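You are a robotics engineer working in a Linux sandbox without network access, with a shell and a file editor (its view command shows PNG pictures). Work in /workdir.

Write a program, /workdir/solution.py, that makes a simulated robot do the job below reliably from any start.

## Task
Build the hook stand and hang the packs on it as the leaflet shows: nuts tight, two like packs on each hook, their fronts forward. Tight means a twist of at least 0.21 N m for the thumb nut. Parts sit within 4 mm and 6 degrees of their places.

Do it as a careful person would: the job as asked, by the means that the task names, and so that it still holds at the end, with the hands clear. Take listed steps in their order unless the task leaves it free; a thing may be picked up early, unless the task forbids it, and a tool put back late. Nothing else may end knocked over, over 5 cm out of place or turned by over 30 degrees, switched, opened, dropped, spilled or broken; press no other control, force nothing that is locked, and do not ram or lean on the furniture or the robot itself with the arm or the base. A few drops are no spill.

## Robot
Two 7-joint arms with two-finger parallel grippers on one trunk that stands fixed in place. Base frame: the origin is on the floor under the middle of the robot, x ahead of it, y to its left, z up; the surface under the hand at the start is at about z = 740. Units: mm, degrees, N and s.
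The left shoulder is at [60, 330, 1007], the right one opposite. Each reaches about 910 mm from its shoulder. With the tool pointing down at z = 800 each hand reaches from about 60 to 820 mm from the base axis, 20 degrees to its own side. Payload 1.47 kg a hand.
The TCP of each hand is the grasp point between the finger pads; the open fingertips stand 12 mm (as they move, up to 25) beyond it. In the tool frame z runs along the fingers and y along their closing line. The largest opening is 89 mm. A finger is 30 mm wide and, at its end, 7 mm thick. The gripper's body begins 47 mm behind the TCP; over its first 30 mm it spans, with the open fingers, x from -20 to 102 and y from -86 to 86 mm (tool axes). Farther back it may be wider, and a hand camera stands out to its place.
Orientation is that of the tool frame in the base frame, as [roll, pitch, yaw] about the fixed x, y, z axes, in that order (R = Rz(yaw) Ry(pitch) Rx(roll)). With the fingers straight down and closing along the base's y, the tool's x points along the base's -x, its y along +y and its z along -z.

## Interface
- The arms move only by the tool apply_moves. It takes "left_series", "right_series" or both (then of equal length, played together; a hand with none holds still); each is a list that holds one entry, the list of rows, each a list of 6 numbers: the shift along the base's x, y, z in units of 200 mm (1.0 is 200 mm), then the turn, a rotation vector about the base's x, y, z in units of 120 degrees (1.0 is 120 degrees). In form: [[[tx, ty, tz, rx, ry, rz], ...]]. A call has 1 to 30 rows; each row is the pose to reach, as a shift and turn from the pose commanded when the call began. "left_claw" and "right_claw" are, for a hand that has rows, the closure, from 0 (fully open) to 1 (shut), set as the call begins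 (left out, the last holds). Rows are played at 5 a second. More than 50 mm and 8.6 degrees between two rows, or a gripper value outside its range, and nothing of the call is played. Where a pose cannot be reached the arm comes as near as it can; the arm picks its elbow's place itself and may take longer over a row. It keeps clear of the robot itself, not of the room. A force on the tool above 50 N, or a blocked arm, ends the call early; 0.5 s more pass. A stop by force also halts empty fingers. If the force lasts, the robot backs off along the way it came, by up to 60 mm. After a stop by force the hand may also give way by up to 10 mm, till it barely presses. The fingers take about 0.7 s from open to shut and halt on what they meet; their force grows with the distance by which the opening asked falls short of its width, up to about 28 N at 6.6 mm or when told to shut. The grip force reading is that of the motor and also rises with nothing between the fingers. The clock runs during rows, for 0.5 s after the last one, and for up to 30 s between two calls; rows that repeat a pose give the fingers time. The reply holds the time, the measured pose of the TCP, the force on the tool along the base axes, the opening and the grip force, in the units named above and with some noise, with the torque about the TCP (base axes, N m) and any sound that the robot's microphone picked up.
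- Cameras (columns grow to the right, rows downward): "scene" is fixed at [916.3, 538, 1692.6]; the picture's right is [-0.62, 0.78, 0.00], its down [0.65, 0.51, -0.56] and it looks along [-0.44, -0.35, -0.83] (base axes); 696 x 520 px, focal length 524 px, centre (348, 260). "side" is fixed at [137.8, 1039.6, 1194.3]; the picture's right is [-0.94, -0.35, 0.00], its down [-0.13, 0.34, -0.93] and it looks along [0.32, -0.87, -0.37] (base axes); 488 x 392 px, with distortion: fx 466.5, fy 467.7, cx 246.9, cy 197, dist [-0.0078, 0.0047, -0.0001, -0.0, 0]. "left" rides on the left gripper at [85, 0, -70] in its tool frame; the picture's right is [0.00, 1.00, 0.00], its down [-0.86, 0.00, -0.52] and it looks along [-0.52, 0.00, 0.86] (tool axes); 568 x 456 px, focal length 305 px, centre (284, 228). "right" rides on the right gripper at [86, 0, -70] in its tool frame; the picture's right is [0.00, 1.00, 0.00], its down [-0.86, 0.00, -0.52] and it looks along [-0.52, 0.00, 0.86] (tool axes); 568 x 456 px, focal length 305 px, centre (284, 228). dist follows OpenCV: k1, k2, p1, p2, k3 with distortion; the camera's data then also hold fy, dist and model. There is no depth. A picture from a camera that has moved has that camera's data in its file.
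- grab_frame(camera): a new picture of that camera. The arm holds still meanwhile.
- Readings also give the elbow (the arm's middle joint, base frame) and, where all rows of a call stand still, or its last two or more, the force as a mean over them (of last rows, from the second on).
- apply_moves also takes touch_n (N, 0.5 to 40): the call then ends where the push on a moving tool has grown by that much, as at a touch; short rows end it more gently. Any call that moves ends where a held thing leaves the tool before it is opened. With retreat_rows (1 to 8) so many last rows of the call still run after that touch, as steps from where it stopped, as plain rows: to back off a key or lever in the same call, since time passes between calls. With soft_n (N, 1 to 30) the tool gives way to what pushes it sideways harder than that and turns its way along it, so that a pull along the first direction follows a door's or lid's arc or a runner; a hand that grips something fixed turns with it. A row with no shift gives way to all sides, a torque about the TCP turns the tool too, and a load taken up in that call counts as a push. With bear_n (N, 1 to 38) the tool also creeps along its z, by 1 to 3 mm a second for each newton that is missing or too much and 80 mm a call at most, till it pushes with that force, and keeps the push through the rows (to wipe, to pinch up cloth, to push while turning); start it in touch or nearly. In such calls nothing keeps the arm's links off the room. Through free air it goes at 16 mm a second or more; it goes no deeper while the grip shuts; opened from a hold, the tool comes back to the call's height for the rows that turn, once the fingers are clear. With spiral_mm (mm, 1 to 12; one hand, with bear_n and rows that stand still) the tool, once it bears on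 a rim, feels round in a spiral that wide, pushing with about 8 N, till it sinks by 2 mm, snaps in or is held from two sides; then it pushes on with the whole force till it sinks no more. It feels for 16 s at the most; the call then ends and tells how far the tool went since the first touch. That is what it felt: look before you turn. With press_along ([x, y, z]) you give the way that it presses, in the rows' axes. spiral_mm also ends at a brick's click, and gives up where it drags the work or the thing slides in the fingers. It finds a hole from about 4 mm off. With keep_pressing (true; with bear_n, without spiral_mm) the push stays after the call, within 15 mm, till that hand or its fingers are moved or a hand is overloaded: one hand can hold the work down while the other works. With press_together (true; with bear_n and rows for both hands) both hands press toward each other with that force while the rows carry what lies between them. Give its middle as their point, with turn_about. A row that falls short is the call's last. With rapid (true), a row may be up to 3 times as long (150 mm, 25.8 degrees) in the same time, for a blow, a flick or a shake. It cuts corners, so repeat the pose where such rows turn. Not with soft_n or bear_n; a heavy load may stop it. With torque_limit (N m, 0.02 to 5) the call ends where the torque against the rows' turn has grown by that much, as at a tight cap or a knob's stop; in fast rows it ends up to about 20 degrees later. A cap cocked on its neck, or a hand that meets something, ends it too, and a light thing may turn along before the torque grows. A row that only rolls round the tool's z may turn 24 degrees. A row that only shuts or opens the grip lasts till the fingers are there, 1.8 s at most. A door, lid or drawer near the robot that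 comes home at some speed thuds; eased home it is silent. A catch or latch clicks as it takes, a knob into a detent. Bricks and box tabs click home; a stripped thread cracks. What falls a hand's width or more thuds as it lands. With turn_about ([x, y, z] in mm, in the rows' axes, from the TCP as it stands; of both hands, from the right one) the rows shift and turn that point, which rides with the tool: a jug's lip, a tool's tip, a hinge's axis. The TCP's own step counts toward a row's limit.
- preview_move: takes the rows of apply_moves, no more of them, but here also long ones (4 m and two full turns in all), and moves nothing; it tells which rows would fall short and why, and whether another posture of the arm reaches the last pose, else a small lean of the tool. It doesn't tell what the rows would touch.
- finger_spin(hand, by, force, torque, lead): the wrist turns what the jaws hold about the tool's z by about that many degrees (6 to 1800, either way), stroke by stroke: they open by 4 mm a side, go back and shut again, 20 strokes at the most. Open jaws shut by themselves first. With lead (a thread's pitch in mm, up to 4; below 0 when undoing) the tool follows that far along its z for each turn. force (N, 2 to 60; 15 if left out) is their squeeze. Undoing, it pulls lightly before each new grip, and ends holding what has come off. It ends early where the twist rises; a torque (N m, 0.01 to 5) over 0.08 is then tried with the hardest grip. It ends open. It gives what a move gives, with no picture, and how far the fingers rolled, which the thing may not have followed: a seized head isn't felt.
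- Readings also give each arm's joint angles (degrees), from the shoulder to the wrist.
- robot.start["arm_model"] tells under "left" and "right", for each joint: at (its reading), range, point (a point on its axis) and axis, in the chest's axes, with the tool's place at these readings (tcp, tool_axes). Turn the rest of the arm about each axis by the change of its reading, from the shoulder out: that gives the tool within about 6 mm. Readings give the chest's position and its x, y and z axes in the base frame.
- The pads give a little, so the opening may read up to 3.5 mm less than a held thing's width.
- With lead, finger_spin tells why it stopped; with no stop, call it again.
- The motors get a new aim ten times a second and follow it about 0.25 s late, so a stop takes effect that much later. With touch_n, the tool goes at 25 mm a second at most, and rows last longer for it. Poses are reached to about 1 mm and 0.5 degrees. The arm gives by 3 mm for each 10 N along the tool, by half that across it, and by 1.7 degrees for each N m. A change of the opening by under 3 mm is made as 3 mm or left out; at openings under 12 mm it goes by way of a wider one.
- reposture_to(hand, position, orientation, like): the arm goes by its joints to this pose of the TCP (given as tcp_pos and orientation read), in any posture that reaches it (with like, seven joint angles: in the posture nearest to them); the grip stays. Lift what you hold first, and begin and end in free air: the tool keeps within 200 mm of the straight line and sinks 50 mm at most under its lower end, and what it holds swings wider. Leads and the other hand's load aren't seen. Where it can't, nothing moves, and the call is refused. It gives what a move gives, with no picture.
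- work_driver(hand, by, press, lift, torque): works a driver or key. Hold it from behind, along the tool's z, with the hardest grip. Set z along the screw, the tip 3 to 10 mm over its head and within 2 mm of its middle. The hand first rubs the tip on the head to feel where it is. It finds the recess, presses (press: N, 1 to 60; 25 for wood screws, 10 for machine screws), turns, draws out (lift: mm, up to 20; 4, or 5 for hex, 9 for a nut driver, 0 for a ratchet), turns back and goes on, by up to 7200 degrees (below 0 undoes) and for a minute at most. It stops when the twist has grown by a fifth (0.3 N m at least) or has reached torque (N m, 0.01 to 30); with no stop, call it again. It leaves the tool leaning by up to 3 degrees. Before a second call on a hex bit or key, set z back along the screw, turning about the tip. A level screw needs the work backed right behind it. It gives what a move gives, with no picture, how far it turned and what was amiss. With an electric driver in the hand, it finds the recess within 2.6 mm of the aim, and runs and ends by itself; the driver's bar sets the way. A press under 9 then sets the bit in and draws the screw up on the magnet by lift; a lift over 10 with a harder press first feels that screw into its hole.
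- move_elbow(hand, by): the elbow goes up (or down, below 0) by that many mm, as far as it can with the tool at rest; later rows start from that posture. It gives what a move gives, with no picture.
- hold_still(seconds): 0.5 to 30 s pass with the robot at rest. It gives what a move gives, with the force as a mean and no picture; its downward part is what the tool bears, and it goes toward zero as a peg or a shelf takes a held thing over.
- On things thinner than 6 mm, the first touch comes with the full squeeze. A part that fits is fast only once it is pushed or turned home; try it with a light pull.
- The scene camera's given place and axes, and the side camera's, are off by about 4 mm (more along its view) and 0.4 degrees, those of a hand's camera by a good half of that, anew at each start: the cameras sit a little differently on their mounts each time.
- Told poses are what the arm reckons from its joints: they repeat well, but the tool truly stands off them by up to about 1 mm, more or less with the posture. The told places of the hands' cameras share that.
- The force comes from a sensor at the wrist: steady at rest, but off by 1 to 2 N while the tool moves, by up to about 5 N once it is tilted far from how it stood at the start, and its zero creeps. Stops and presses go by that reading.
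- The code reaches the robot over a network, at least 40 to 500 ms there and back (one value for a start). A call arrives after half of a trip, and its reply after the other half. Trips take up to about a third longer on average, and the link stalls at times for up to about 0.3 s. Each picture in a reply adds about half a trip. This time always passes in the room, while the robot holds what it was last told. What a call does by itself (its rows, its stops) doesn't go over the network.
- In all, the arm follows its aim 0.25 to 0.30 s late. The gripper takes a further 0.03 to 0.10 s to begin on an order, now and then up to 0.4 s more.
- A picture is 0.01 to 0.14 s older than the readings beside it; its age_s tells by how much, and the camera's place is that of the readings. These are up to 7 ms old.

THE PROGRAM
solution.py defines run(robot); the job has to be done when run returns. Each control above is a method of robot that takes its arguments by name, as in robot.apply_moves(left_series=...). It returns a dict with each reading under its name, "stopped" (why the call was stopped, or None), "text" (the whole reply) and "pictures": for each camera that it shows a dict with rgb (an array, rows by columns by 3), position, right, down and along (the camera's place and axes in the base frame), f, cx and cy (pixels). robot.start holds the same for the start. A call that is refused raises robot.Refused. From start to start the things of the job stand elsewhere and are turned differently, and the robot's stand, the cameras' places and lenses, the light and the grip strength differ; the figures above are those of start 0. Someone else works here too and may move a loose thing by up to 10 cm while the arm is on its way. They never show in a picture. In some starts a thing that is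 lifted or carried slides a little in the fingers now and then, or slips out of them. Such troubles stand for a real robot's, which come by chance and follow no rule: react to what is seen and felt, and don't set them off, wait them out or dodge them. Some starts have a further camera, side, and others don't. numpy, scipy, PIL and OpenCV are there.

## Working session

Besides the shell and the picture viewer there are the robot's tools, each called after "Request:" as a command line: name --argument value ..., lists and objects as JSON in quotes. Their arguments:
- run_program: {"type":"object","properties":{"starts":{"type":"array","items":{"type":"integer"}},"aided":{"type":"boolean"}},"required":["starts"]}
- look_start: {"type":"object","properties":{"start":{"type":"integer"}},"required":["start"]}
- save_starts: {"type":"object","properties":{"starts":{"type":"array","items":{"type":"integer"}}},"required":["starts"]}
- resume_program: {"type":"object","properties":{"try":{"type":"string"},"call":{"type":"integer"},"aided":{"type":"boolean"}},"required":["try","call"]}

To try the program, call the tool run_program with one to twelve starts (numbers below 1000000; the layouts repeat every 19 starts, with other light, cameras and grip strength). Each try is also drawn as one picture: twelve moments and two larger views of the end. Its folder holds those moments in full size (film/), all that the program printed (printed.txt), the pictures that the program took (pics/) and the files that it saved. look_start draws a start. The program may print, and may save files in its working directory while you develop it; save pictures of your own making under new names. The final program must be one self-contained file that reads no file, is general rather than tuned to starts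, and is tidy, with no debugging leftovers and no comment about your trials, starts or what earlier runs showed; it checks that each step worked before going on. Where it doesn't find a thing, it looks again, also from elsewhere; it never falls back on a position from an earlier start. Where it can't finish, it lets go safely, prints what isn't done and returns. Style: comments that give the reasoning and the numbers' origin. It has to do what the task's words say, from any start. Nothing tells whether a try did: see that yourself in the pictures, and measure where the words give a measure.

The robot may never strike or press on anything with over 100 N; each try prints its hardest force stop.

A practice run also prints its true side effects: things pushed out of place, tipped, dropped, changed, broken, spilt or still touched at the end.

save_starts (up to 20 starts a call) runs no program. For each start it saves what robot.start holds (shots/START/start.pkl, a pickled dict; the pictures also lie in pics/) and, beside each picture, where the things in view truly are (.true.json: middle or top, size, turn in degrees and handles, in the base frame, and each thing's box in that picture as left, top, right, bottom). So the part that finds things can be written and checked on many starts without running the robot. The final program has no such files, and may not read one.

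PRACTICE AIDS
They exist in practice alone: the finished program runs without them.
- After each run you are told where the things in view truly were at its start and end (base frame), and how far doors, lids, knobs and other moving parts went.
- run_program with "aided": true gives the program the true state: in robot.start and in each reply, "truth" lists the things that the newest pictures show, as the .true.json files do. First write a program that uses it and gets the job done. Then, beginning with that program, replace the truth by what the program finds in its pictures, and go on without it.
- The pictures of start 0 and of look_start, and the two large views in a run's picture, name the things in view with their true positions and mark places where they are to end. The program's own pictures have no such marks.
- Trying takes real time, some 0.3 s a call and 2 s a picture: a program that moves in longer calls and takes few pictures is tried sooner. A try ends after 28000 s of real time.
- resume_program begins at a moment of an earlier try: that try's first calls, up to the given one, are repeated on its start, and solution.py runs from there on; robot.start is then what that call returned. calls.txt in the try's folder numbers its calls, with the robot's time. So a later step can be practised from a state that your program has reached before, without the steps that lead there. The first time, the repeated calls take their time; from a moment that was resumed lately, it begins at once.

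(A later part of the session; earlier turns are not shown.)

```bash
cd /workdir && cat src/a_geom.py src/b_parts.py
```

```text
import itertools

import cv2
import numpy as np
from scipy import ndimage
from scipy.spatial.transform import Rotation

EX, EY, EZ = np.eye(3)


# ---------------------------------------------------------------- poses (4 x 4 matrices, mm, degrees)

def turn(axis, degrees):
    return Rotation.from_rotvec(np.asarray(axis, float) * degrees, degrees=True).as_matrix()


def pose(p=(0, 0, 0), R=None):
    T = np.eye(4)
    T[:3, 3] = p
    if R is not None:
        T[:3, :3] = R
    return T


def flat_pose(x, y, z, yaw):
    return pose((x, y, z), turn(EZ, yaw))


def inv(T):
    return pose(-T[:3, :3].T @ T[:3, 3], T[:3, :3].T)


def carry(T, P):
    """Points of a frame, given in the frame around it."""
    return np.asarray(P, float) @ T[:3, :3].T + T[:3, 3]


def shifted(T, d):
    return pose(T[:3, 3] + d, T[:3, :3])


def turned(T, R, about):
    return pose(about + R @ (T[:3, 3] - about), R @ T[:3, :3])


def rotvec(R):
    return Rotation.from_matrix(R).as_rotvec(degrees=True)


def from_rotvec(v):
    return Rotation.from_rotvec(v, degrees=True).as_matrix()


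def norm(v):
    return np.linalg.norm(v, axis=-1)


def unit(v):
    v = np.asarray(v, float)
    return v / np.maximum(norm(v)[..., None], 1e-9)


def wrap(a, period=360.0):
    return (a + period / 2) % period - period / 2


def heading(v):
    return np.degrees(np.arctan2(v[1], v[0]))


def angle(a, b):
    return np.degrees(np.arccos(np.clip(unit(a) @ unit(b), -1, 1)))


def yaw_of(T):
    return heading(T[:3, 0])


def tilt_of(T):
    return angle(T[:3, 2], EZ)


def apart(A, B):
    """Distance and angle between two poses."""
    return norm(A[:3, 3] - B[:3, 3]), norm(rotvec(A[:3, :3] @ B[:3, :3].T))


def between(A, B, share):
    return pose(A[:3, 3] + share * (B[:3, 3] - A[:3, 3]), from_rotvec(share * rotvec(B[:3, :3] @ A[:3, :3].T)) @ A[:3, :3])


def line(corners, mm, degrees=8.0):
    """Poses in even steps from the first corner (left out) through the others."""
    poses = []
    for A, B in zip(corners, corners[1:]):
        n = int(max(1, *np.ceil(np.array(apart(A, B)) / (mm, degrees))))
        poses += [between(A, B, i / n) for i in range(1, n + 1)]
    return poses


# ---------------------------------------------------------------- shapes

class Solid:
    """A convex prism: a counter-clockwise outline drawn out from z0 to z1, in the frame T."""

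    def __init__(self, outline, z0, z1, T=np.eye(4), smooth=False):
        outline = np.asarray(outline, float)
        n = len(outline)
        side = unit(np.roll(outline, -1, 0) - outline)
        normals = np.vstack([np.c_[side[:, 1], -side[:, 0], np.zeros(n)], -EZ, EZ])
        self.V = carry(T, np.vstack([np.c_[outline, np.full(n, z)] for z in (z0, z1)]))
        self.N = normals @ T[:3, :3].T
        self.D = (self.V @ self.N.T).max(0)
        # An edge is (corner, corner, face, face, only seen as an outline).
        self.edges = []
        for i in range(n):
            j = (i + 1) % n
            self.edges += [(i, j, i, n, False), (n + i, n + j, i, n + 1, False), (j, n + j, i, j, smooth)]

    def distance(self, P):
        """Lower bound of the distance of points from the solid; below 0 inside."""
        return (P @ self.N.T - self.D).max(-1)

    def entry(self, origin, rays, grow=0.0):
        """Where rays enter the solid, in units of their length; inf where they miss."""
        room = self.D + grow - self.N @ origin
        rate = rays @ self.N.T
        rate = np.where(np.abs(rate) < 1e-9, 1e-9, rate)
        t = room / rate
        near = np.where(rate < 0, t, 0.0).max(-1)
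        far = np.where(rate > 0, t, np.inf).min(-1)
        return np.where(near < far, near, np.inf)


def rectangle(x0, x1, y0, y1):
    return [(x0, y0), (x1, y0), (x1, y1), (x0, y1)]


def circle(r, n=16):
    a = np.arange(n) * 2 * np.pi / n
    return np.c_[r * np.cos(a), r * np.sin(a)]


def box(x0, x1, y0, y1, z0, z1):
    return Solid(rectangle(x0, x1, y0, y1), z0, z1)


def rod(a, b, r):
    a, b = np.asarray(a, float), np.asarray(b, float)
    z = unit(b - a)
    x = unit(np.cross(z, np.eye(3)[np.argmin(np.abs(z))]))
    return Solid(circle(r), 0, norm(b - a), pose(a, np.c_[x, np.cross(z, x), z]), smooth=True)


def drawn(outline, T):
    """Edges of an outline that lies in a face (the x-y plane of T): a print or the rim of a hole."""
    P = carry(T, np.c_[np.asarray(outline, float), np.zeros(len(outline))])
    return [(a, b, T[:3, 2], T[:3, 2], False) for a, b in zip(P, np.roll(P, -1, 0))]


class Shape:
    """Solids, with points strung along all edges that a picture may show."""

    def __init__(self, solids, lines=(), step=2.0, plain=()):
        self.solids = list(solids) + list(plain)
        self.V = np.vstack([s.V for s in self.solids])
        self.low, self.high = self.V.min(0), self.V.max(0)
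        self.middle = (self.low + self.high) / 2
        self.radius = norm(self.V - self.middle).max()
        self.N, self.D = np.vstack([s.N for s in self.solids]), np.concatenate([s.D for s in self.solids])
        self.first_faces = np.cumsum([0] + [len(s.D) for s in self.solids[:-1]])
        # For clearances: points on every edge, 4 mm apart at the most.
        self.hull = np.unique(np.vstack([np.linspace(s.V[a], s.V[b], 2 + int(norm(s.V[a] - s.V[b]) / 4))
                                         for s in self.solids for a, b, *_ in s.edges]).round(1), axis=0)
        edges = [(s.V[a], s.V[b], s.N[f], s.N[g], smooth, s) for s in solids for a, b, f, g, smooth in s.edges]
        rows = []
        for a, b, f, g, smooth, own in edges + [edge + (None,) for edge in lines]:
            n = max(1, int(round(norm(b - a) / step)))
            P = a + np.outer((np.arange(n) + 0.5) / n, b - a)
            keep = np.ones(n, bool)
            for other in self.solids if own else ():
                # Where two solids are joined there is no edge.
                if other is not own:
                    keep &= (other.distance(P + 0.2 * f) > 0.01) & (other.distance(P + 0.2 * g) > 0.01)
            rows += [np.r_[p, unit(b - a), f, g, smooth] for p in P[keep]]
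        rows = np.array(rows).reshape(-1, 13)
        self.P, self.T, self.F, self.G = (rows[:, i:i + 3] for i in (0, 3, 6, 9))
        self.smooth = rows[:, 12] > 0

    def distance(self, P):
        return np.maximum.reduceat(P @ self.N.T - self.D, self.first_faces, -1).min(-1)

    def entry(self, T, origin, rays, grow=0.0):
        """As Solid.entry, for the shape standing at T."""
        o, rays = carry(inv(T), origin), rays @ T[:3, :3]
        t = np.full(len(rays), np.inf)
        near = norm(np.cross(self.middle - o, unit(rays))) < self.radius + 2 * max(grow, 0)
        if near.any():
            t[near] = np.min([s.entry(o, rays[near], grow) for s in self.solids], 0)
        return t


def gap(a, A, b, B, enough):
    """The distance between the shapes a and b at the poses A and B, or enough if it is more than that."""
    M = inv(B) @ A
    if norm(carry(M, a.middle) - b.middle) < a.radius + b.radius + enough:
        for one, other, M in ((a, b, M), (b, a, inv(M))):
            P, near = carry(M, one.hull), max(enough, 0)
            P = P[((P > other.low - near) & (P < other.high + near)).all(1)]
            if len(P):
                enough = min(enough, other.distance(P).min())
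    return enough


def lowest(shape, T):
    return (shape.V @ T[2, :3]).min() + T[2, 3]


# ---------------------------------------------------------------- the parts
# Sizes were measured in hand-camera pictures. In each part's frame z is up from its foot and -y is its front.

TABLE = 740.0
PLATE = 6.8                      # top of the base plate, on which the posts stand
SOCKET_X, SOCKET_Y, SOCKET_TOP = 146.0, 45.0, 39.0
POST_SHOULDER, POST_TOP = 127.5, 159.0
BAR_TOP = 20.0
HOOK_X = (-99.0, -33.0, 33.0, 99.0)            # middles between the bar's pairs of ribs
SADDLE_ROOF, SADDLE_TOP = 19.3, 32.0
WIRE = np.array([(0, -11.5, 6.3), (0, -71.0, 8.3), (0, -80.5, 13.5)])    # root, bend and tip
WIRE_R = 2.5
SAG = 3.5                        # degrees by which a loaded hook tips forward, from the saddle's play on the bar
NUT_TOP = 18.0
PACK_BOX, PACK_HOLE, HOLE_R = 70.0, 85.7, 6.0
DISC_Z, DISC_R = 37.0, 18.0      # the white disc on a pack's front
COLOURS = ('pink', 'yellow', 'blue', 'purple')
ROWS = (-23.0, -63.0)            # the two rows of packs, from the bar's middle, as the leaflet's view from above has them
BOARD_TOP, HOLDER_X, RAIL_Y, RAIL_TOP = 8.0, 35.0, -135.0, 36.0

FACING_FRONT = np.c_[EX, EZ, -EY]              # a frame whose x-y plane is a front face
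LEAFLET = pose(R=turn(EX, 60))                 # the sheet's plane on its easel
LEAFLET_LABEL = rectangle(48, 155, 19, 34)     # the base's label in the view from above, which is drawn to half size
BASE_LABEL = rectangle(-110, 110, -65, -35.2)
PACK_BACK = np.array([(-25.9, 10.9, 0), (25.9, 10.9, 0), (25.9, 10.9, PACK_BOX), (-25.9, 10.9, PACK_BOX)])


def make_base():
    solids = [box(-161.3, 161.3, -69.5, 69.5, 3, PLATE)]
    lines = drawn(BASE_LABEL, pose((0, 0, PLATE)))
    for x in (-SOCKET_X, SOCKET_X):
        solids.append(box(x - 12.5, x + 12.5, SOCKET_Y - 12.5, SOCKET_Y + 12.5, PLATE, SOCKET_TOP))
        lines += drawn(rectangle(-10.4, 10.4, -10.4, 10.4), pose((x, SOCKET_Y, SOCKET_TOP)))
    return Shape(solids, lines, 3.0)


def make_bar():
    solids = [box(-154, 154, -7.9, 7.9, 0, BAR_TOP)]
    lines = []
    for x in (-SOCKET_X, SOCKET_X):
        lines += drawn(rectangle(-3.5, 3.5, -3.5, 3.5), pose((x, 0, BAR_TOP)))
    for middle, side in itertools.product(HOOK_X, (-14.5, 14.5)):
        x = middle + side
        rib = [(x - 2.9, BAR_TOP), (x + 2.9, BAR_TOP), (x + 1.1, 24.2), (x - 1.1, 24.2)]
        solids.append(Solid(rib, -7.9, 7.9, pose(R=FACING_FRONT)))
    return Shape(solids, lines, 2.5)


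def make_saddle():
    return [box(-9.9, 9.9, -11.4, 11.4, SADDLE_ROOF, 31.7),
            box(-9.9, 9.9, -11.4, -8.6, 0, SADDLE_ROOF), box(-9.9, 9.9, 8.6, 11.4, 0, SADDLE_ROOF)]


def make_pack():
    lines = []
    for side in (0, 180):
        lines += drawn(circle(HOLE_R) + (0, PACK_HOLE), pose(R=turn(EZ, side)) @ pose((0, -1, 0), FACING_FRONT))
    return Shape([box(-25.9, 25.9, -10.9, 10.9, 0, PACK_BOX), box(-18.9, 18.9, -1, 1, PACK_BOX, 98.5)], lines)


def make_board():
    """The fixed board on which the posts come, with their two holders, a rail and two pins."""
    solids = [box(-68, 148, -260, 30, 0, BOARD_TOP), box(-58, 138, RAIL_Y - 7.5, RAIL_Y + 7.5, BOARD_TOP, RAIL_TOP)]
    solids += [box(x - 15, x + 15, -15, 15, BOARD_TOP, RAIL_TOP) for x in (-HOLDER_X, HOLDER_X)]
    return Shape(solids, step=4.0, plain=[rod((108, y, BOARD_TOP), (108, y, 18), 2.5) for y in (0, -62)])


def make_easel():
    body = Solid([(2, 0), (200, 0), (165, 277), (160, 277)], -210, 210, pose(R=np.c_[EY, EZ, EX]))
    lines = sum((drawn(r, LEAFLET) for r in (rectangle(-210, 210, 7, 320), rectangle(22, 181, 17, 85.5), LEAFLET_LABEL)), [])
    return Shape([], lines, 6.0, plain=[body])


BASE, BAR, PACK, BOARD, EASEL = make_base(), make_bar(), make_pack(), make_board(), make_easel()
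POST = Shape([box(-8, 8, -8, 8, 0, POST_SHOULDER), rod((0, 0, POST_SHOULDER), (0, 0, POST_TOP), 3)])
SADDLE = Shape(make_saddle(), step=1.5)
# The bright wire mirrors its surroundings, and its edges are only steady from close by.
HOOK = Shape(make_saddle(), step=1.5, plain=[rod(a, b, WIRE_R) for a, b in zip(WIRE, WIRE[1:])])
NEAR_HOOK = Shape(HOOK.solids, step=1.5)
NUT = Shape([rod((0, 0, 5), (0, 0, NUT_TOP), 13.5), rod((0, 0, 0), (0, 0, 5), 9)],
            drawn(circle(3.2, 12), pose((0, 0, NUT_TOP))) + drawn(circle(3.2, 12), pose(R=turn(EX, 180))), 1.5)


def lying(up):
    """The axes of a thing that lies with this one of its own pointing up."""
    return from_rotvec(unit(np.cross(up, EZ) + 1e-6 * EX) * angle(up, EZ))


class Kind:
    """A sort of thing.

    marked: its solids that bear the colour it is sought by; ups: the axes that may point up when it lies at rest;
    folds: how often its outline repeats round z; alike: how often the part itself does;
    spots: (points, their face's normal, +1 if they have the colour or -1 if not), which tell its sides apart.
    """

    def __init__(self, name, shape, marked, ups, folds=1, alike=1, spots=()):
        self.name, self.shape, self.marked, self.spots = name, shape, marked, spots
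        self.loose = len(ups) > 1
        V = np.vstack([s.V for s in marked])
        self.middle = (V.min(0) + V.max(0)) / 2
        self.radius = norm(V - self.middle).max()
        self.rests = [lying(up) for up in ups]
        self.twins = [pose(R=turn(EZ, 360 * i / folds)) for i in range(folds)]
        self.alike = [pose(R=turn(EZ, 360 * i / alike)) for i in range(alike)]

    def resting(self, R, xy, level):
        """The pose with these axes that lies on the level, its middle over xy."""
        return pose(np.r_[xy - (R @ self.middle)[:2], level - self.loose * (self.shape.V @ R[2]).min()], R)

    def differ(self, A, B):
        """How far apart two poses look: mm at the middle, and degrees."""
        return norm(carry(A, self.middle) - carry(B, self.middle)), min(apart(A @ S, B)[1] for S in self.twins)


# The bar's ribs are white. A pack's front has its full colour round a white disc, and its back is pale.
RIB_SPOTS = [([(x + d, y, z) for x in HOOK_X for d in (-14.5, 14.5)], normal, sign)
             for y, z, normal, sign in ((0, 22, EZ, -1), (0, 0, -EZ, 1), (-8, 8, -EY, 1), (8, 8, EY, 1))]
FACE_SPOTS = [(list(itertools.product((-21, -18, 18, 21), [11 * side], (18, 48, 52, 55))), side * EY, -side) for side in (-1, 1)]
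POST_SPOTS = [([8 * n + z * EZ for z in (30, 65, 100)], n, 1) for n in (EX, EY, -EX, -EY)]
KINDS = {k.name: k for k in (
    Kind('base', BASE, [Solid(BASE_LABEL, PLATE - 0.5, PLATE)], [EZ]),
    Kind('board', BOARD, BOARD.solids[:4], [EZ]),
    Kind('easel', EASEL, [Solid(LEAFLET_LABEL, -0.5, 0, LEAFLET)], [EZ]),
    Kind('post', POST, POST.solids[:1], [EZ, EX], 4, 4, POST_SPOTS),
    Kind('bar', BAR, BAR.solids[:1], [EZ, -EZ, EY], 2, 2, RIB_SPOTS),
    Kind('nut', NUT, NUT.solids, [EZ, -EZ, EX], 12, 12),
    Kind('hook', HOOK, HOOK.solids[:3], [EZ, -EZ, EX, -EY], 2),
    Kind('pack', PACK, PACK.solids, [EZ, EY, -EY, EX, -EX], 2, 1, FACE_SPOTS))}
STOCK = {('board', 'wood'): 1, ('base', 'green'): 1, ('bar', 'green'): 1, ('easel', 'green'): 1,
         **{('pack', colour): 2 for colour in COLOURS}, ('hook', 'dark'): 4, ('nut', 'dark'): 2, ('post', 'grey'): 2}


class Thing:
    def __init__(self, kind, colour, T):
        self.kind, self.shape, self.colour, self.T = kind, kind.shape, colour, T
        self.slot = None         # the slot that it is in, well seated or not
        self.placed = False      # whether it has been seen to sit as it should
        self.seen_by = None      # the arm that has measured it; the two arms reckon about 1.5 mm apart

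    def __str__(self):
        return f'{self.colour} pack' if self.shape is PACK else self.kind.name

    @property
    def middle(self):
        return carry(self.T, self.kind.middle)


# ---------------------------------------------------------------- the hand (tool frame)

OPEN = 89.0
DOWN = np.diag([-1.0, 1.0, -1.0])
# The hand camera's nominal place; the columns are the picture's right, down and along.
MOUNT = pose((85.6, 0, -70), np.c_[EY, unit((-0.856, 0, -0.517)), unit((-0.517, 0, 0.856))])
# The open fingers' outline as their own camera sees it: each pad's end and far edge, and the finger's back.
PAD_EDGES = [np.linspace(a, b, 8) * (1, side, 1) for side in (1, -1) for a, b in (
    ((-11, 44.4, 10.5), (11, 44.4, 10.5)), ((-14.2, 44.4, 7), (-14.2, 44.4, -18)), ((15, 52, 9), (15, 52, 0)))]
PAD_POINTS, PAD_TANGENTS = np.vstack(PAD_EDGES), np.vstack([unit(np.gradient(P, axis=0)) for P in PAD_EDGES])
HANDS = {}


def fingertip(opening):
    """How far the fingertips stand beyond the TCP: they swing on 55 mm links, from 12 mm (open) to 25."""
    return np.sqrt(55.0 ** 2 - (35.5 - (OPEN - opening) / 2) ** 2) - 30.0


def hand_shape(opening):
    """Fingers, links, body, camera and wrist, as measured with the other hand's camera and by touch."""
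    w = int(round(opening))
    if w not in HANDS:
        tip, y = fingertip(w), w / 2
        knuckle = (np.interp(w, (0, 18, 56, 89), (52, 60, 76, 87)), np.interp(w, (0, 18, 56, 89), (-40, -43, -55, -68)))
        link = [(y + 1, tip - 43), (min(y, 30), -60), (50, -86), (knuckle[0], knuckle[1] - 6), knuckle, (y + 14, tip - 42)]
        link = cv2.convexHull(np.float32(link))[:, 0]
        solids = []
        for side in (0, 180):
            T = pose(R=turn(EZ, side))
            solids += [Solid(rectangle(-15, 15, y, y + 7), tip - 43, tip, T),
                       Solid(rectangle(-15, 15, y + 7, y + 14), tip - 43, tip - 7.5, T),
                       Solid(link, -14, 14, T @ pose(R=np.c_[EY, EZ, EX]))]
        solids += [Solid([(-38, -150), (38, -150), (27, -47), (-27, -47)], -53, 53, pose(R=FACING_FRONT)),
                   box(-57, -30, -27, 27, -120, -80), Solid(circle(52, 8), -260, -150),
                   Solid([(35, -130), (103, -88), (103, -54), (72, -54), (35, -115)], -16, 16, pose(R=FACING_FRONT))]
        HANDS[w] = Shape(solids, step=4.0), Shape(solids[:7], step=50.0)
    return HANDS[w]
```

```bash
cd /workdir && cat src/g_scout.py
```

```text
# ---------------------------------------------------------------- getting about, and keeping track of the things

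# x, y and spin of the left hand, high over its half of the table; the right one mirrors them.
# The camera looks along the spin, so each place is seen from several sides.
SURVEY = ((330, 170, 0), (560, 170, 10), (650, 350, 80), (400, 370, 90), (670, 370, 180),
          (450, 420, 180), (400, 470, 270), (680, 370, 270), (620, 100, 270), (400, 100, 270))
SURVEY_Z = 1050                  # the easel's top is at 1015
CLOSE, WIDE = (190, 240, 300), (300, 360)
FOUND = 0.22                     # a true match has a quality over 0.3, a false one under 0.2
SEEN = 0.35                      # the share of a shape's edges is over 0.5 where it is, and under 0.3 where not
SEATED = (3, 3, 2, 2, 2, 4)      # how a part may sit off its slot
SETTLED = (1, 1, 1, 0.1, 0.1, 0.4)


def close_shape(thing):
    return NEAR_HOOK if thing.shape is HOOK else thing.shape


class Scout:
    """Moves one arm at a time, while the other is parked, and keeps the world true to the pictures."""

    def __init__(self, robot):
        self.arms = [Arm(robot, 'left'), Arm(robot, 'right')]
        self.world, self.active, self.lost, self.base, self.slots = World(), None, [], None, []

    def wake(self):
        """Brings both arms from any posture into the one that the routes are planned for."""
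        for arm in self.arms:
            arm.move(shifted(arm.aim, (min(0, 500 - arm.aim[0, 3]), 0, max(0, 1080 - arm.aim[2, 3]))), pace=45)
        waiting = [arm for arm in self.arms if not arm.reposture(arm.parking)]
        if not all(arm.reposture(arm.parking) for arm in waiting):
            raise Trouble('an arm cannot leave its first posture')

    def park(self):
        if self.active:
            self.go(self.active, self.active.parking, OPEN)
            self.active = None

    def go(self, arm, goal, opening=None):
        if arm is not self.active:
            self.park()
            self.active = arm
        if arm.joints.solve(goal, 4) is None:
            raise Trouble(f'the {arm.name} arm does not reach there')
        # The fingers are set before the way is planned, or else at its end.
        if opening is not None and self.world.swing_room(arm.opening, opening, arm.aim) > 6:
            arm.open_to(opening)
        for attempt in range(3):
            rows = Router(self.world, arm, goal).rows()
            if rows and arm.follow(rows):
                break
            if rows and arm.stopped:
                self.recoil(arm)
                raise Trouble(f'the {arm.name} arm met something on its way')
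            if attempt == 2 or (attempt == 1 and not rows):
                raise Trouble(f'the {arm.name} arm finds no way')
            if attempt == 1 or not rows:
                self.unwind(arm)
        if opening is not None:
            arm.open_to(opening)

    def recoil(self, arm):
        """After a bump nothing is sure to be where it was seen, so the hand leaves upward and all is measured anew."""
        for thing in self.world.things:
            thing.seen_by = None
        arm.move(shifted(arm.aim, max(SURVEY_Z - arm.aim[2, 3], 0) * EZ), pace=5, touch_n=6)

    def unwind(self, arm):
        """Rises into free air and takes the usual posture again. A wrist that has flipped over may only get up leaning."""
        radius, bearing, _, roll, *lean = arm.joints.polar(arm.aim, arm.q)
        usual = arm.joints.unpolar(np.r_[450, bearing, 1120, np.clip(roll, -130, 130), 0, 0])
        others = [arm.joints.unpolar(np.r_[r, bearing, 1120, roll, tilt])
                  for tilt, r in itertools.product(((0, -30), lean, (0, -55), (30, -30), (-30, -30)), (radius, 450))]
        rows = next(filter(None, (Router(self.world, arm, T).rows() for T in [usual] + others if arm.joints.solve(T, 0) is not None)), None)
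        if rows:
            arm.follow(line([arm.aim, *rows], 25, 4.3))
        if self.world.clearance(arm, arm.aim, arm.opening)[1] > 150:
            arm.reposture(usual)

    def look_at(self, arm, thing, distances=CLOSE, count=2, then=None, earlier=()):
        views = list(earlier)
        for i in range(count):
            T = self.world.lookout(arm, thing, distances, views, then if i == count - 1 else None)
            if T is None:
                raise Trouble(f'the {arm.name} arm cannot look at the {thing}')
            self.go(arm, T, None if arm.load else OPEN)
            views.append(arm.look())
        return views

    # ---- finding

    def survey(self, offset=0):
        """Pictures of the whole table. A later survey takes them from other places."""
        views = []
        for arm in sorted(self.arms, key=lambda a: a is not self.active):
            for x, y, spin in SURVEY:
                T = pose((x - offset, arm.side * (y + offset), SURVEY_Z), tool_axes(arm.side * (spin - offset / 2)))
                if arm.joints.solve(T, 6) is not None:
                    self.go(arm, T, OPEN)
                    views.append(arm.look())
            if arm.camera.table is None:
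                arm.camera.table = table_colour([v for v in views if v.camera is arm.camera])
        if self.world.table is None:
            self.world.table = table_outline(views)
        return views

    def all(self, name):
        return [t for t in self.world.things if t.kind.name == name]

    def missing(self, name, colour):
        return STOCK[name, colour] - sum(t.colour == colour for t in self.all(name))

    def on_table(self, point, colour):
        """A pack may lie with its light end over the edge. The edge itself looks like a dark or grey thing."""
        return self.world.table.distance(point) < (25 if colour in COLOURS else -6)

    def in_the_open(self, point):
        return all(t.shape.distance(carry(inv(t.T), point)) > 0 for t in self.world.things if t.shape in (EASEL, PACK))

    def by_the_stand(self, point):
        return BASE.distance(carry(inv(self.base.T), point)) < 60

    @staticmethod
    def calibrated(arm, base, views):
        """Fits an arm's camera, and the base, to those of the pictures that show the base. Tells whether they agree."""
        views = [v for v in views if v.camera is arm.camera and len(v.edge_points(BASE, base.T)) > 80]
        T, share = calibrate(arm.camera, views, base.T) if len(views) > 2 else (None, 0)
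        if share > 0.55:
            base.T = T
        else:
            arm.camera.mount = MOUNT
        return share > 0.55

    def find_base(self, views):
        """The base comes first: its edges tell how the cameras sit on the hands, and only then do the pictures agree."""
        for _, base in find(['base'], 'green', views, self.world, lambda p: self.on_table(p, 'green')):
            if all(self.calibrated(arm, base, views) for arm in self.arms):
                self.base = base
                self.world.things.append(base)
                return

    def waiting(self, kind, colour):
        """The first empty slot for such a part, if its mates are there."""
        slots = [s for s in self.slots if s.kind is kind and s.colour == colour and not s.thing]
        return [s for s in slots[:1] if all(m.thing for m in s.mates)]

    def claim(self, thing):
        """A part that is on the way into its slot, upright, counts as being in it."""
        for slot in self.waiting(thing.kind, thing.colour):
            if not thing.slot and tilt_of(thing.T) < 30 and min(thing.kind.differ(thing.T, P)[0] for P in line(slot.poses(), 3)) < 12:
                thing.slot, thing.placed, slot.thing = slot, False, thing

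    def candidates(self, name, colour, views, floor, anyhow):
        """(quality, thing) for whatever may be such a thing. A part may have fallen into its slot; posts come in holders."""
        seeds = [P for slot in self.waiting(KINDS[name], colour) for P in line(slot.poses(), 12) if not floor]
        if name == 'post':
            seeds += [t.T @ pose((x, 0, BOARD_TOP)) for t in self.all('board') for x in (-HOLDER_X, HOLDER_X)]
            return [] if floor else find_posts(views, self.world, seeds)
        where = self.by_the_stand if floor else lambda p: self.on_table(p, colour) and self.in_the_open(p)
        # Hooks and nuts have one colour, so each dark place is tried as both.
        return find(['hook', 'nut'] if colour == 'dark' else [name], colour, views, self.world, where, floor, anyhow, seeds)

    def take_stock(self, views, anyhow=0):
        """Seeks whatever is missing in these pictures: on the ground, and then, once there is one, on the stand."""
        things = self.world.things
        floors = [0] + [ON_STAND for bar in self.all('bar') if bar.slot]
        for floor, (name, colour) in itertools.product(floors, STOCK):
            for quality, thing in self.candidates(name, colour, views, floor, anyhow) if self.missing(name, colour) else ():
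                new = all(norm(t.middle - thing.middle) > 16 for t in things if t.kind.loose)
                if quality > FOUND and new and self.on_table(thing.middle, colour) and self.missing(thing.kind.name, colour):
                    if name == 'base':
                        self.shift_stand(thing.T)
                    things.append(self.base if name == 'base' else thing)
                    self.claim(thing)
                if not self.missing(name, colour):
                    break
        self.lost = [t for t in self.lost if self.missing(t.kind.name, t.colour)]

    def lose(self, thing):
        print(f'The {thing} is not where it was.')
        self.world.things.remove(thing)
        self.lost.append(thing)
        if thing.slot and thing.kind.loose:
            thing.slot.thing = None

    def shift_stand(self, T):
        """What is built on the base has gone along with it."""
        for part in self.world.known(self.base):
            if part.slot:
                part.T, part.seen_by = T @ inv(self.base.T) @ part.T, None
        self.base.T = T

    def search(self, thing):
        """Looks round where a lost thing was last, or where it would fall: twice from nearby, then over the whole table."""
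        if thing.kind.loose:
            thing.T = shifted(thing.T, (TABLE + 40 - thing.middle[2]) * EZ)
        views = []
        for distances in (WIDE, CLOSE[1:]):
            arm = self.viewer(thing, distances)
            if arm is None:
                break
            views = self.look_at(arm, thing, distances, 3, earlier=views)
            self.watch(views)
            self.take_stock(views, 300)
            if thing not in self.lost:
                return
        self.take_stock(self.survey(30), 300)
        self.lost = [t for t in self.lost if t is not thing]

    def viewer(self, thing, distances=CLOSE):
        """An arm that can look at the thing, or None: the one at work, unless the thing is far over on the other's side."""
        arms = sorted(self.arms, key=lambda arm: (arm.side * thing.middle[1] < -150, arm is not self.active))
        return next((arm for arm in arms if self.world.lookout(arm, thing, distances, []) is not None), None)

    def watch(self, views, *without):
        """Checks the loose things that the pictures show well. Tells whether they all are where they were."""
        gone = []
        for thing in self.world.known(*without):
            if thing.kind.loose and not thing.slot:
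                others, P = self.world.bodies(thing), carry(thing.T, thing.shape.hull[::20])
                good = [v for v in views if norm(v.origin - thing.middle) < 330 and v.sees(P, others, 15).mean() > 0.7]
                if good and fit(thing.shape, thing.T, good, SEATED, others, COARSE[2:])[1] < 0.7 * SEEN:
                    gone.append(thing)
        for thing in gone:
            self.lose(thing)
        return not gone

    # ---- measuring

    def locate(self, thing, views):
        """Finds a thing that is on the table in close pictures, however it has been turned."""
        known = self.world.known(thing)
        # The base's edges are enough to know it by, and its label may be hidden.
        T, quality = settle(thing.kind, thing.T, views, known, COARSE) if thing is self.base else (None, 0)
        if thing.shape is POST:
            T, quality = next(((t.T, q) for q, t in find_posts(views, self.world, [thing.T], thing) if q > FOUND), (None, 0))
        elif quality < 0.6:
            maps = [evidence(v, thing.colour, known, self.world.table) for v in views]
            for anyhow in (0, 300) if thing.kind.loose else (0,):
                T, quality = match(thing.kind, thing.colour, thing.middle[:2], views, maps, known, floor_of(thing.kind, thing.T), anyhow, [thing.T])
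                if quality > 1.8 * FOUND:
                    break
        if quality < FOUND:
            self.lose(thing)
            raise Trouble(f'the {thing} has to be sought')
        if thing is self.base and max(apart(T, thing.T)) > 2:
            self.shift_stand(T)
        thing.T = faced(T, views, self.world.bodies(thing)) if thing.shape is PACK else T

    def examine(self, arm, thing, then=None):
        """Measures a thing from close by with the arm that is to work on it."""
        distances, slot = (240, 300) if thing.shape in (BASE, BAR) else CLOSE, thing.slot
        views = self.look_at(arm, thing, distances, then=then)
        if not (slot and thing.kind.loose):
            self.locate(thing, views)
        elif not (self.judge(slot, views) and thing.placed):
            # A bad verdict is checked from other sides. The whole stand may have been shifted, too.
            self.examine(arm, self.base)
            views = self.look_at(arm, thing, distances, earlier=views)
            if not (self.judge(slot, views) or slot.pinned):
                self.lose(thing)
                raise Trouble(f'the {slot.name} is not to be seen in its place')
        thing.seen_by = arm
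        self.watch(views, thing)

    def remeasure(self, thing, views):
        """Corrects a part that has been measured before. Tells whether nothing speaks against its being there."""
        shape, others = close_shape(thing), self.world.bodies(thing)
        if sum(len(v.edge_points(shape, thing.T, others)) for v in views) < 30:
            return True
        T, share = fit(shape, thing.T, views, SETTLED if thing.slot else (2, 2, 0.3, 0.3, 0.3, 2), others, COARSE[2:])
        there = share > SEEN and thing.kind.differ(T, thing.T)[0] < 3.5
        thing.T = T if there else thing.T
        return there

    def judge(self, slot, views):
        """Measures the part in a slot, and decides whether it sits as it should. Tells whether it is seen at all."""
        thing = slot.thing
        for mate in slot.mates:
            self.remeasure(mate.thing, views)
        want, others = slot.poses()[-1], self.world.bodies(thing)
        T, share = fit(close_shape(thing), thing.T, views, SEATED, others, COARSE[2:])
        if share < 1.6 * SEEN:
            # It may be turned, and anywhere on its way in that its like does not take up.
            way = [want] + ([] if slot.pinned else line(slot.poses()[::-1], 5))
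            fits = [fit(close_shape(thing), P @ pose(R=turn(EZ, a)), views, SEATED, others) for P in way for a in (0, -12, 12, -28, 28)]
            likes = [t.T for t in self.world.known(thing) if t.kind is thing.kind]
            fits = [f for f in fits if f[1] > share + 0.1 and all(thing.kind.differ(f[0], S)[0] > 16 for S in likes)]
            T, share = max(fits, key=lambda f: f[1], default=(T, share))
        if share < SEEN:
            return False
        # The front of a pack can only be told while no other one shades it.
        if thing.shape is PACK and not slot.pinned:
            T = faced(T, views, others)
        thing.T = min((T @ S for S in thing.kind.alike), key=lambda S: apart(S, want)[1])
        # Some of the tolerance is left for the measuring, till setting the part anew has not helped. One that others hold in stays.
        share = 2.5 if slot.misfits >= 4 else 1 if slot.misfits >= 2 else 0.85 if thing.placed else 0.75
        thing.placed = slot.pinned or (slot.fast and slot.within(share))
        print('The {} sits {:.1f} mm and {:.1f} degrees off its place.'.format(slot.name, *slot.error()))
        return True
```

```bash
cd /workdir && cat src/c_fit.py && cat dev/t_stock.py dev/replay.py
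```

```text
# ---------------------------------------------------------------- pictures, and fitting shapes to their edges

class Camera:
    """What has been learnt about one hand's camera: its place on the hand and its colour cast."""

    def __init__(self):
        self.mount, self.table = MOUNT, None


class View:
    """One picture of a hand camera."""

    def __init__(self, camera, picture, tcp, opening):
        self.camera, self.rgb, self.opening = camera, picture['rgb'], opening
        self.f = picture['f']
        self.c = np.array([picture['cx'], picture['cy']]) - 0.5
        self.size = np.array(self.rgb.shape[1::-1])
        if 'dist' in picture:
            K = np.array([[self.f, 0, self.c[0]], [0, picture['fy'], self.c[1]], [0, 0, 1]])
            square = np.array([[self.f, 0, self.c[0]], [0, self.f, self.c[1]], [0, 0, 1]])
            self.rgb = cv2.undistort(self.rgb, K, np.asarray(picture['dist'], float), None, square)
        # The place is taken from the TCP, so that what is seen and where the hand goes share one error.
        axes = Rotation.from_matrix(np.c_[picture['right'], picture['down'], picture['along']]).as_matrix()
        self.tool = pose(tcp, axes @ MOUNT[:3, :3].T)
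        self.hand = hand_shape(opening)[1]
        # The root evens out the grain between dark and bright places. Whole numbers, in 64ths, take less memory.
        self.image = np.uint16(64 * cv2.GaussianBlur(16 * np.sqrt(self.rgb.astype(np.float32) + 4), (0, 0), 0.6))
        self.fingers, self.colour, self.map = None, None, None

    @property
    def T(self):
        return self.tool @ self.camera.mount

    @property
    def origin(self):
        return self.T[:3, 3]

    def project(self, P):
        q = carry(inv(self.T), P)
        return self.c + self.f * q[..., :2] / np.maximum(q[..., 2:], 1.0)

    def rays(self, uv):
        uv = np.asarray(uv, float)
        return np.concatenate([(uv - self.c) / self.f, np.ones_like(uv[..., :1])], -1) @ self.T[:3, :3].T

    def shades(self, uv):
        return sample(self.image, uv) / np.float32(64)

    def on_level(self, uv, z):
        d = self.rays(uv)
        return self.origin + d * (z - self.origin[2]) / np.minimum(d[..., 2:], -1e-3)

    def sees(self, P, others=(), border=5):
        """Which points lie in the picture, and behind neither the fingers nor the other things."""
        uv = self.project(P)
        ok = ((uv > border) & (uv < self.size - border)).all(1)
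        i = np.flatnonzero(ok)
        for shape, T, grow in [(self.hand, self.tool, 1.5)] + [(s, T, 1.0) for s, T in others]:
            hidden = shape.entry(T, self.origin, P[i] - self.origin, grow) < 1
            ok[i[hidden]] = False
            i = i[~hidden]
        return ok

    def edge_points(self, shape, T, others=()):
        """Indices of the shape's edge points that this picture shows."""
        d = unit(carry(inv(T), self.origin) - shape.P)
        a, b = (d * shape.F).sum(1), (d * shape.G).sum(1)
        i = np.flatnonzero(np.where(shape.smooth, a * b < 0, np.maximum(a, b) > 0.05))
        P = carry(T, shape.P[i])
        ok = self.sees(P, others)
        return i[ok][shape.entry(T, self.origin, P[ok] - self.origin, -0.15) >= 1]

    def find_edges(self, P, tangents, reach):
        """For each point: the normal, the offset (px) of the nearest strong edge along it, and a weight."""
        uv = self.project(P)
        t = unit(self.project(P + 0.1 * tangents) - uv)
        n = np.c_[-t[:, 1], t[:, 0]]
        s = np.arange(-reach - 1.5, reach + 1.6, 0.5)
        across = uv[:, None] + s[:, None] * n[:, None]
        profile = sum(self.shades(across + k * t[:, None]) for k in (-1.2, 0, 1.2)) / 3
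        slope, s = norm(profile[:, 2:] - profile[:, :-2]), s[1:-1]
        inner = slope[:, 1:-1]
        peaks = inner * (inner >= slope[:, :-2]) * (inner > slope[:, 2:]) * np.exp(-(s[1:-1] / reach) ** 2)
        j, k = peaks.argmax(1) + 1, np.arange(len(P))
        a, b, c = slope[k, j - 1], slope[k, j], slope[k, j + 1]
        # The grain makes slopes of about 3; a plain edge has more than 13.
        weight = np.clip((b - 3) / 10, 0, 1) * (peaks.max(1) > 0)
        offset = s[j] + 0.25 * (a - c) / np.minimum(a - 2 * b + c, -1e-6)
        return n, np.where(weight > 0, offset, 0), weight

    def edge_terms(self, shape, T, others, reach):
        i = self.edge_points(shape, T, others)
        return self.terms(shape.P[i], shape.T[i], T, reach)

    def terms(self, P, tangents, T, reach):
        """Edge points of the frame T, how their offsets change as they move (px/mm), the offsets and the weights."""
        if len(P) < 4:
            return np.zeros((0, 3)), np.zeros((0, 3)), np.zeros(0), np.zeros(0)
        P = carry(T, P)
        n, offset, weight = self.find_edges(P, tangents @ T[:3, :3].T, reach)
        q = carry(inv(self.T), P)
        rate = np.c_[n, -(n * q[:, :2]).sum(1) / q[:, 2]] * self.f / q[:, 2:]
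        return P, rate @ self.T[:3, :3].T, offset, weight


def sample(image, uv):
    uv = np.asarray(uv, np.float32)
    return cv2.remap(image, uv[..., 0], uv[..., 1], cv2.INTER_LINEAR, borderMode=cv2.BORDER_REPLICATE)


def jacobian(P, rate, frame):
    """Change of the edge offsets with shifts (mm) and turns (degrees) along the axes of a frame."""
    R = frame[:3, :3]
    return np.c_[rate @ R, np.radians(np.cross(P - frame[:3, 3], rate) @ R)]


def robust_step(J, offset, weight, scale, stiffness, gone):
    """Least squares that discounts stray edges, with a spring back to where the fit began."""
    x = np.zeros(J.shape[1])
    for k in (3.0, 2.0, 1.0, 1.0, 1.0):
        w = weight / (1 + ((offset - J @ x) / (k * scale)) ** 2)
        x = np.linalg.solve(J.T @ (J * w[:, None]) + np.diag(stiffness), J.T @ (w * offset) - stiffness * gone)
    return x


def moved(T, frame, x):
    R = frame[:3, :3]
    return shifted(turned(T, from_rotvec(R @ x[3:]), frame[:3, 3]), R @ x[:3])


# How far a fit is expected to shift (mm) and turn (degrees) along each axis.
ON_TABLE = (10, 10, 0.01, 0.01, 0.01, 15)
ANY_WAY = (10, 10, 5, 10, 10, 15)
IN_FINGERS = (0.3, 0.4, 2, 0.4, 4, 0.6)
COARSE, FINE = (10, 7, 5, 3, 2, 2), (4, 3, 2, 1.5)


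def fit(shape, T, views, freedom=ON_TABLE, others=(), reaches=FINE, axes=np.eye(3)):
    """Moves a shape till its edges lie on those in the pictures. Gives the pose and the share of edges found."""
    # Neighbouring edge points do not err independently, hence the firm spring.
    stiffness = 10 / np.asarray(freedom, float) ** 2
    gone, share = np.zeros(6), 0.0
    for reach in reaches:
        P, rate, offset, weight = map(np.concatenate, zip(*[v.edge_terms(shape, T, others, reach) for v in views]))
        if len(P) < 10:
            return T, 0.0
        frame = pose(carry(T, shape.middle), axes)
        J = jacobian(P, rate, frame)
        x = robust_step(J, offset, weight, reach / 4, stiffness, gone)
        T, gone = moved(T, frame, x), gone + x
        # Edges are found to 0.8 px, and the shapes are true to 0.4 mm.
        share = np.mean(np.minimum(2 * weight, 1) * (np.abs(offset - J @ x) < np.maximum(0.8, 0.4 * norm(rate))))
    return T, share


def calibrate(camera, views, T):
    """Finds the camera's true place on the hand, and the base's pose, from views of the base between the open fingers."""
    stiffness = 1 / np.array([20, 20, 0.02, 0.01, 0.01, 10, 4, 4, 8, 0.5, 0.5, 0.5]) ** 2
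    gone = np.zeros(12)
    for reach in (14, 10, 8, 6, 4, 3, 2, 2, 1.5):
        frame = pose(T[:3, 3])
        terms = [(v, 1, *v.edge_terms(BASE, T, (), reach)) for v in views]
        terms += [(v, 0, *v.terms(PAD_POINTS, PAD_TANGENTS, v.tool, reach)) for v in views]
        J = np.vstack([np.c_[of_base * jacobian(P, rate, frame), -jacobian(P, rate, v.T)] for v, of_base, P, rate, _, _ in terms])
        offset, weight = (np.concatenate([t[k] for t in terms]) for k in (4, 5))
        x = robust_step(J, offset, weight, reach / 4, stiffness * (30 if reach > 6 else 3), gone)
        T, gone = moved(T, frame, x[:6]), gone + x
        camera.mount = camera.mount @ pose(x[6:9], from_rotvec(x[9:]))
    return T, np.mean((np.minimum(2 * weight, 1) * (np.abs(offset - J @ x) < 0.8))[J[:, :6].any(1)])
"""first survey of recorded tries (or old survey sets by number) -> what is found, against the truth"""
import sys,time; sys.path.insert(0,'/workdir/dev')
from replay import *
import lib as L
from lib import *
import data
NAMES={'base':'base','post':'post','crossbar':'bar','saddle':'hook','pack':'pack'}
def stock(name):
    if name.isdigit():
        d,cams,vs=data.load(int(name)); vs=[v for v in vs if v.tag=='survey']; start,truth=d['start'],d['truth']
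    else:
        vs,cams,R=views(name,L); vs=vs[:20]; start=R.start; truth=start.get('truth',[])
    class S: pass
    S.start=start; B=Builder(S)
    for a in B.arms: a.camera=cams[a.name]; a.camera.table=table_colour([v for v in vs if v.name==a.name])
    B.world.table=table_outline(vs); B.find_base(vs)
    return B,vs,truth,start
if __name__=='__main__':
  for name in sys.argv[1:]:
    t0=time.process_time(); B,vs,truth,start=stock(name)
    if not B.base: print(name,'NO BASE'); continue
    Q={}; f0=B.candidates
    def f(*a):
        for q,t in f0(*a): Q[t]=q; yield q,t
    B.candidates=f; B.take_stock(vs)
    err=[]
    for t in truth:
        k=next(v for a,v in NAMES.items() if a in t['name']); c=np.array(t['centre'])
        e=min([norm(carry(x.T,x.shape.middle)-c) for x in B.all(k)]+[999])
        if e>3.5: err.append((k,round(e,1)))
    low=sorted((round(q,2),str(t)) for t,q in Q.items() if t in B.world.things)[:3]; rej=sorted(((round(q,2),str(t)) for t,q in Q.items() if t not in B.world.things),reverse=True)[:3]
    print(name,'missing',[k for k in STOCK if B.missing(*k)],'err',err,'low',low,'rej',rej,'posts',[round(q,2) for t,q in Q.items() if t.shape is POST],'nuts',[(*t.middle.round().astype(int).tolist(),round(tilt_of(t.T))) for t in B.all('nut')],f'{time.process_time()-t0:.0f}s'.replace('np.float64',''),flush=True)
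    if name.isdigit(): pickle.dump(dict(start=start,table=B.world.table.V[:4,:2],things=[(t.kind.name,t.colour,t.T) for t in B.world.things]),open(f'/workdir/dev/world{name}.pkl','wb'))
"""replay a recorded try offline: B,R=replay('012_start3',call) stops before that call and returns the Builder; own=True uses the try's own code"""
import os; os.environ['OMP_NUM_THREADS']=os.environ['OPENBLAS_NUM_THREADS']='1'
import sys,pickle,glob,types,json; sys.path.insert(0,'/workdir/dev')
import numpy as np, cv2
from vw import gam,tile
class Halt(BaseException): pass
class Refused(Exception): pass
class Replay:
    Refused=Refused
    def __init__(s,name,until=10**9):
        s.dir=f'/workdir/runs/{name}'; d=pickle.load(open(s.dir+'/rec.pkl','rb')); s.start,s.log=d['start'],d['log']; s.i=0; s.until=until; s.p=0; s.warned=False
        s.files=sorted((f for f in glob.glob(s.dir+'/pics/*.png') if not os.path.basename(f).startswith('000')),key=lambda f:int(os.path.basename(f).split('_')[0]))
    def __getattr__(s,name):
        def f(**k):
            if s.i>=min(s.until,len(s.log)): raise Halt
            n,a,r=s.log[s.i]; s.i+=1
            if n!=name: print('diverged at',s.i,n,name); raise Halt
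            if isinstance(r,str): raise Refused(r)
            r=dict(r); r['pictures']={c:dict(p) for c,p in r['pictures'].items()}
            for c,p in r['pictures'].items(): p['rgb']=cv2.imread(s.files[s.p])[...,::-1].copy(); s.p+=1
            return r
        return f
def module(name):
    whole=open(f'/workdir/runs/{name}/solution.py').read(); src=whole.split('# ==== development wrapper')[0]
    if '# ==== stress' in whole: src+=whole[whole.index('# ==== stress'):]
    m=types.ModuleType('old'); exec(compile(src,f'/workdir/runs/{name}/solution.py','exec'),m.__dict__); return m
def replay(name,until,m=None):
    m=m or module(name); R=Replay(name,until); B=m.Builder(R); B.views=[]
    look=m.Arm.look
    def keep(self): v=look(self); B.views.append(v); return v
    m.Arm.look=keep
    try: B.prepare(); B.build()
    except Halt: pass
    except m.Trouble as t: print('Trouble',t)
    m.Arm.look=look
    return B,m
def views(name,L,mounts=None):
    """all the try's pictures as Views of the library L, with the tool readings of the moment"""
    R=Replay(name); cams={n:L.Camera() for n in ('left','right')}; last=R.start; vs=[]; p=0
    for i,(n,a,r) in enumerate(R.log):
        if isinstance(r,str): continue
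        if 'left_tcp_pos' in r: last=r
        for c,pic in r['pictures'].items():
            pic=dict(pic,rgb=cv2.imread(R.files[p])[...,::-1].copy()); p+=1
            v=L.View(cams[c],pic,np.array(last[c+'_tcp_pos']),last[c+'_opening']); v.name,v.call,v.truth=c,i+1,r.get('truth'); vs.append(v)
    return vs,cams,R
```

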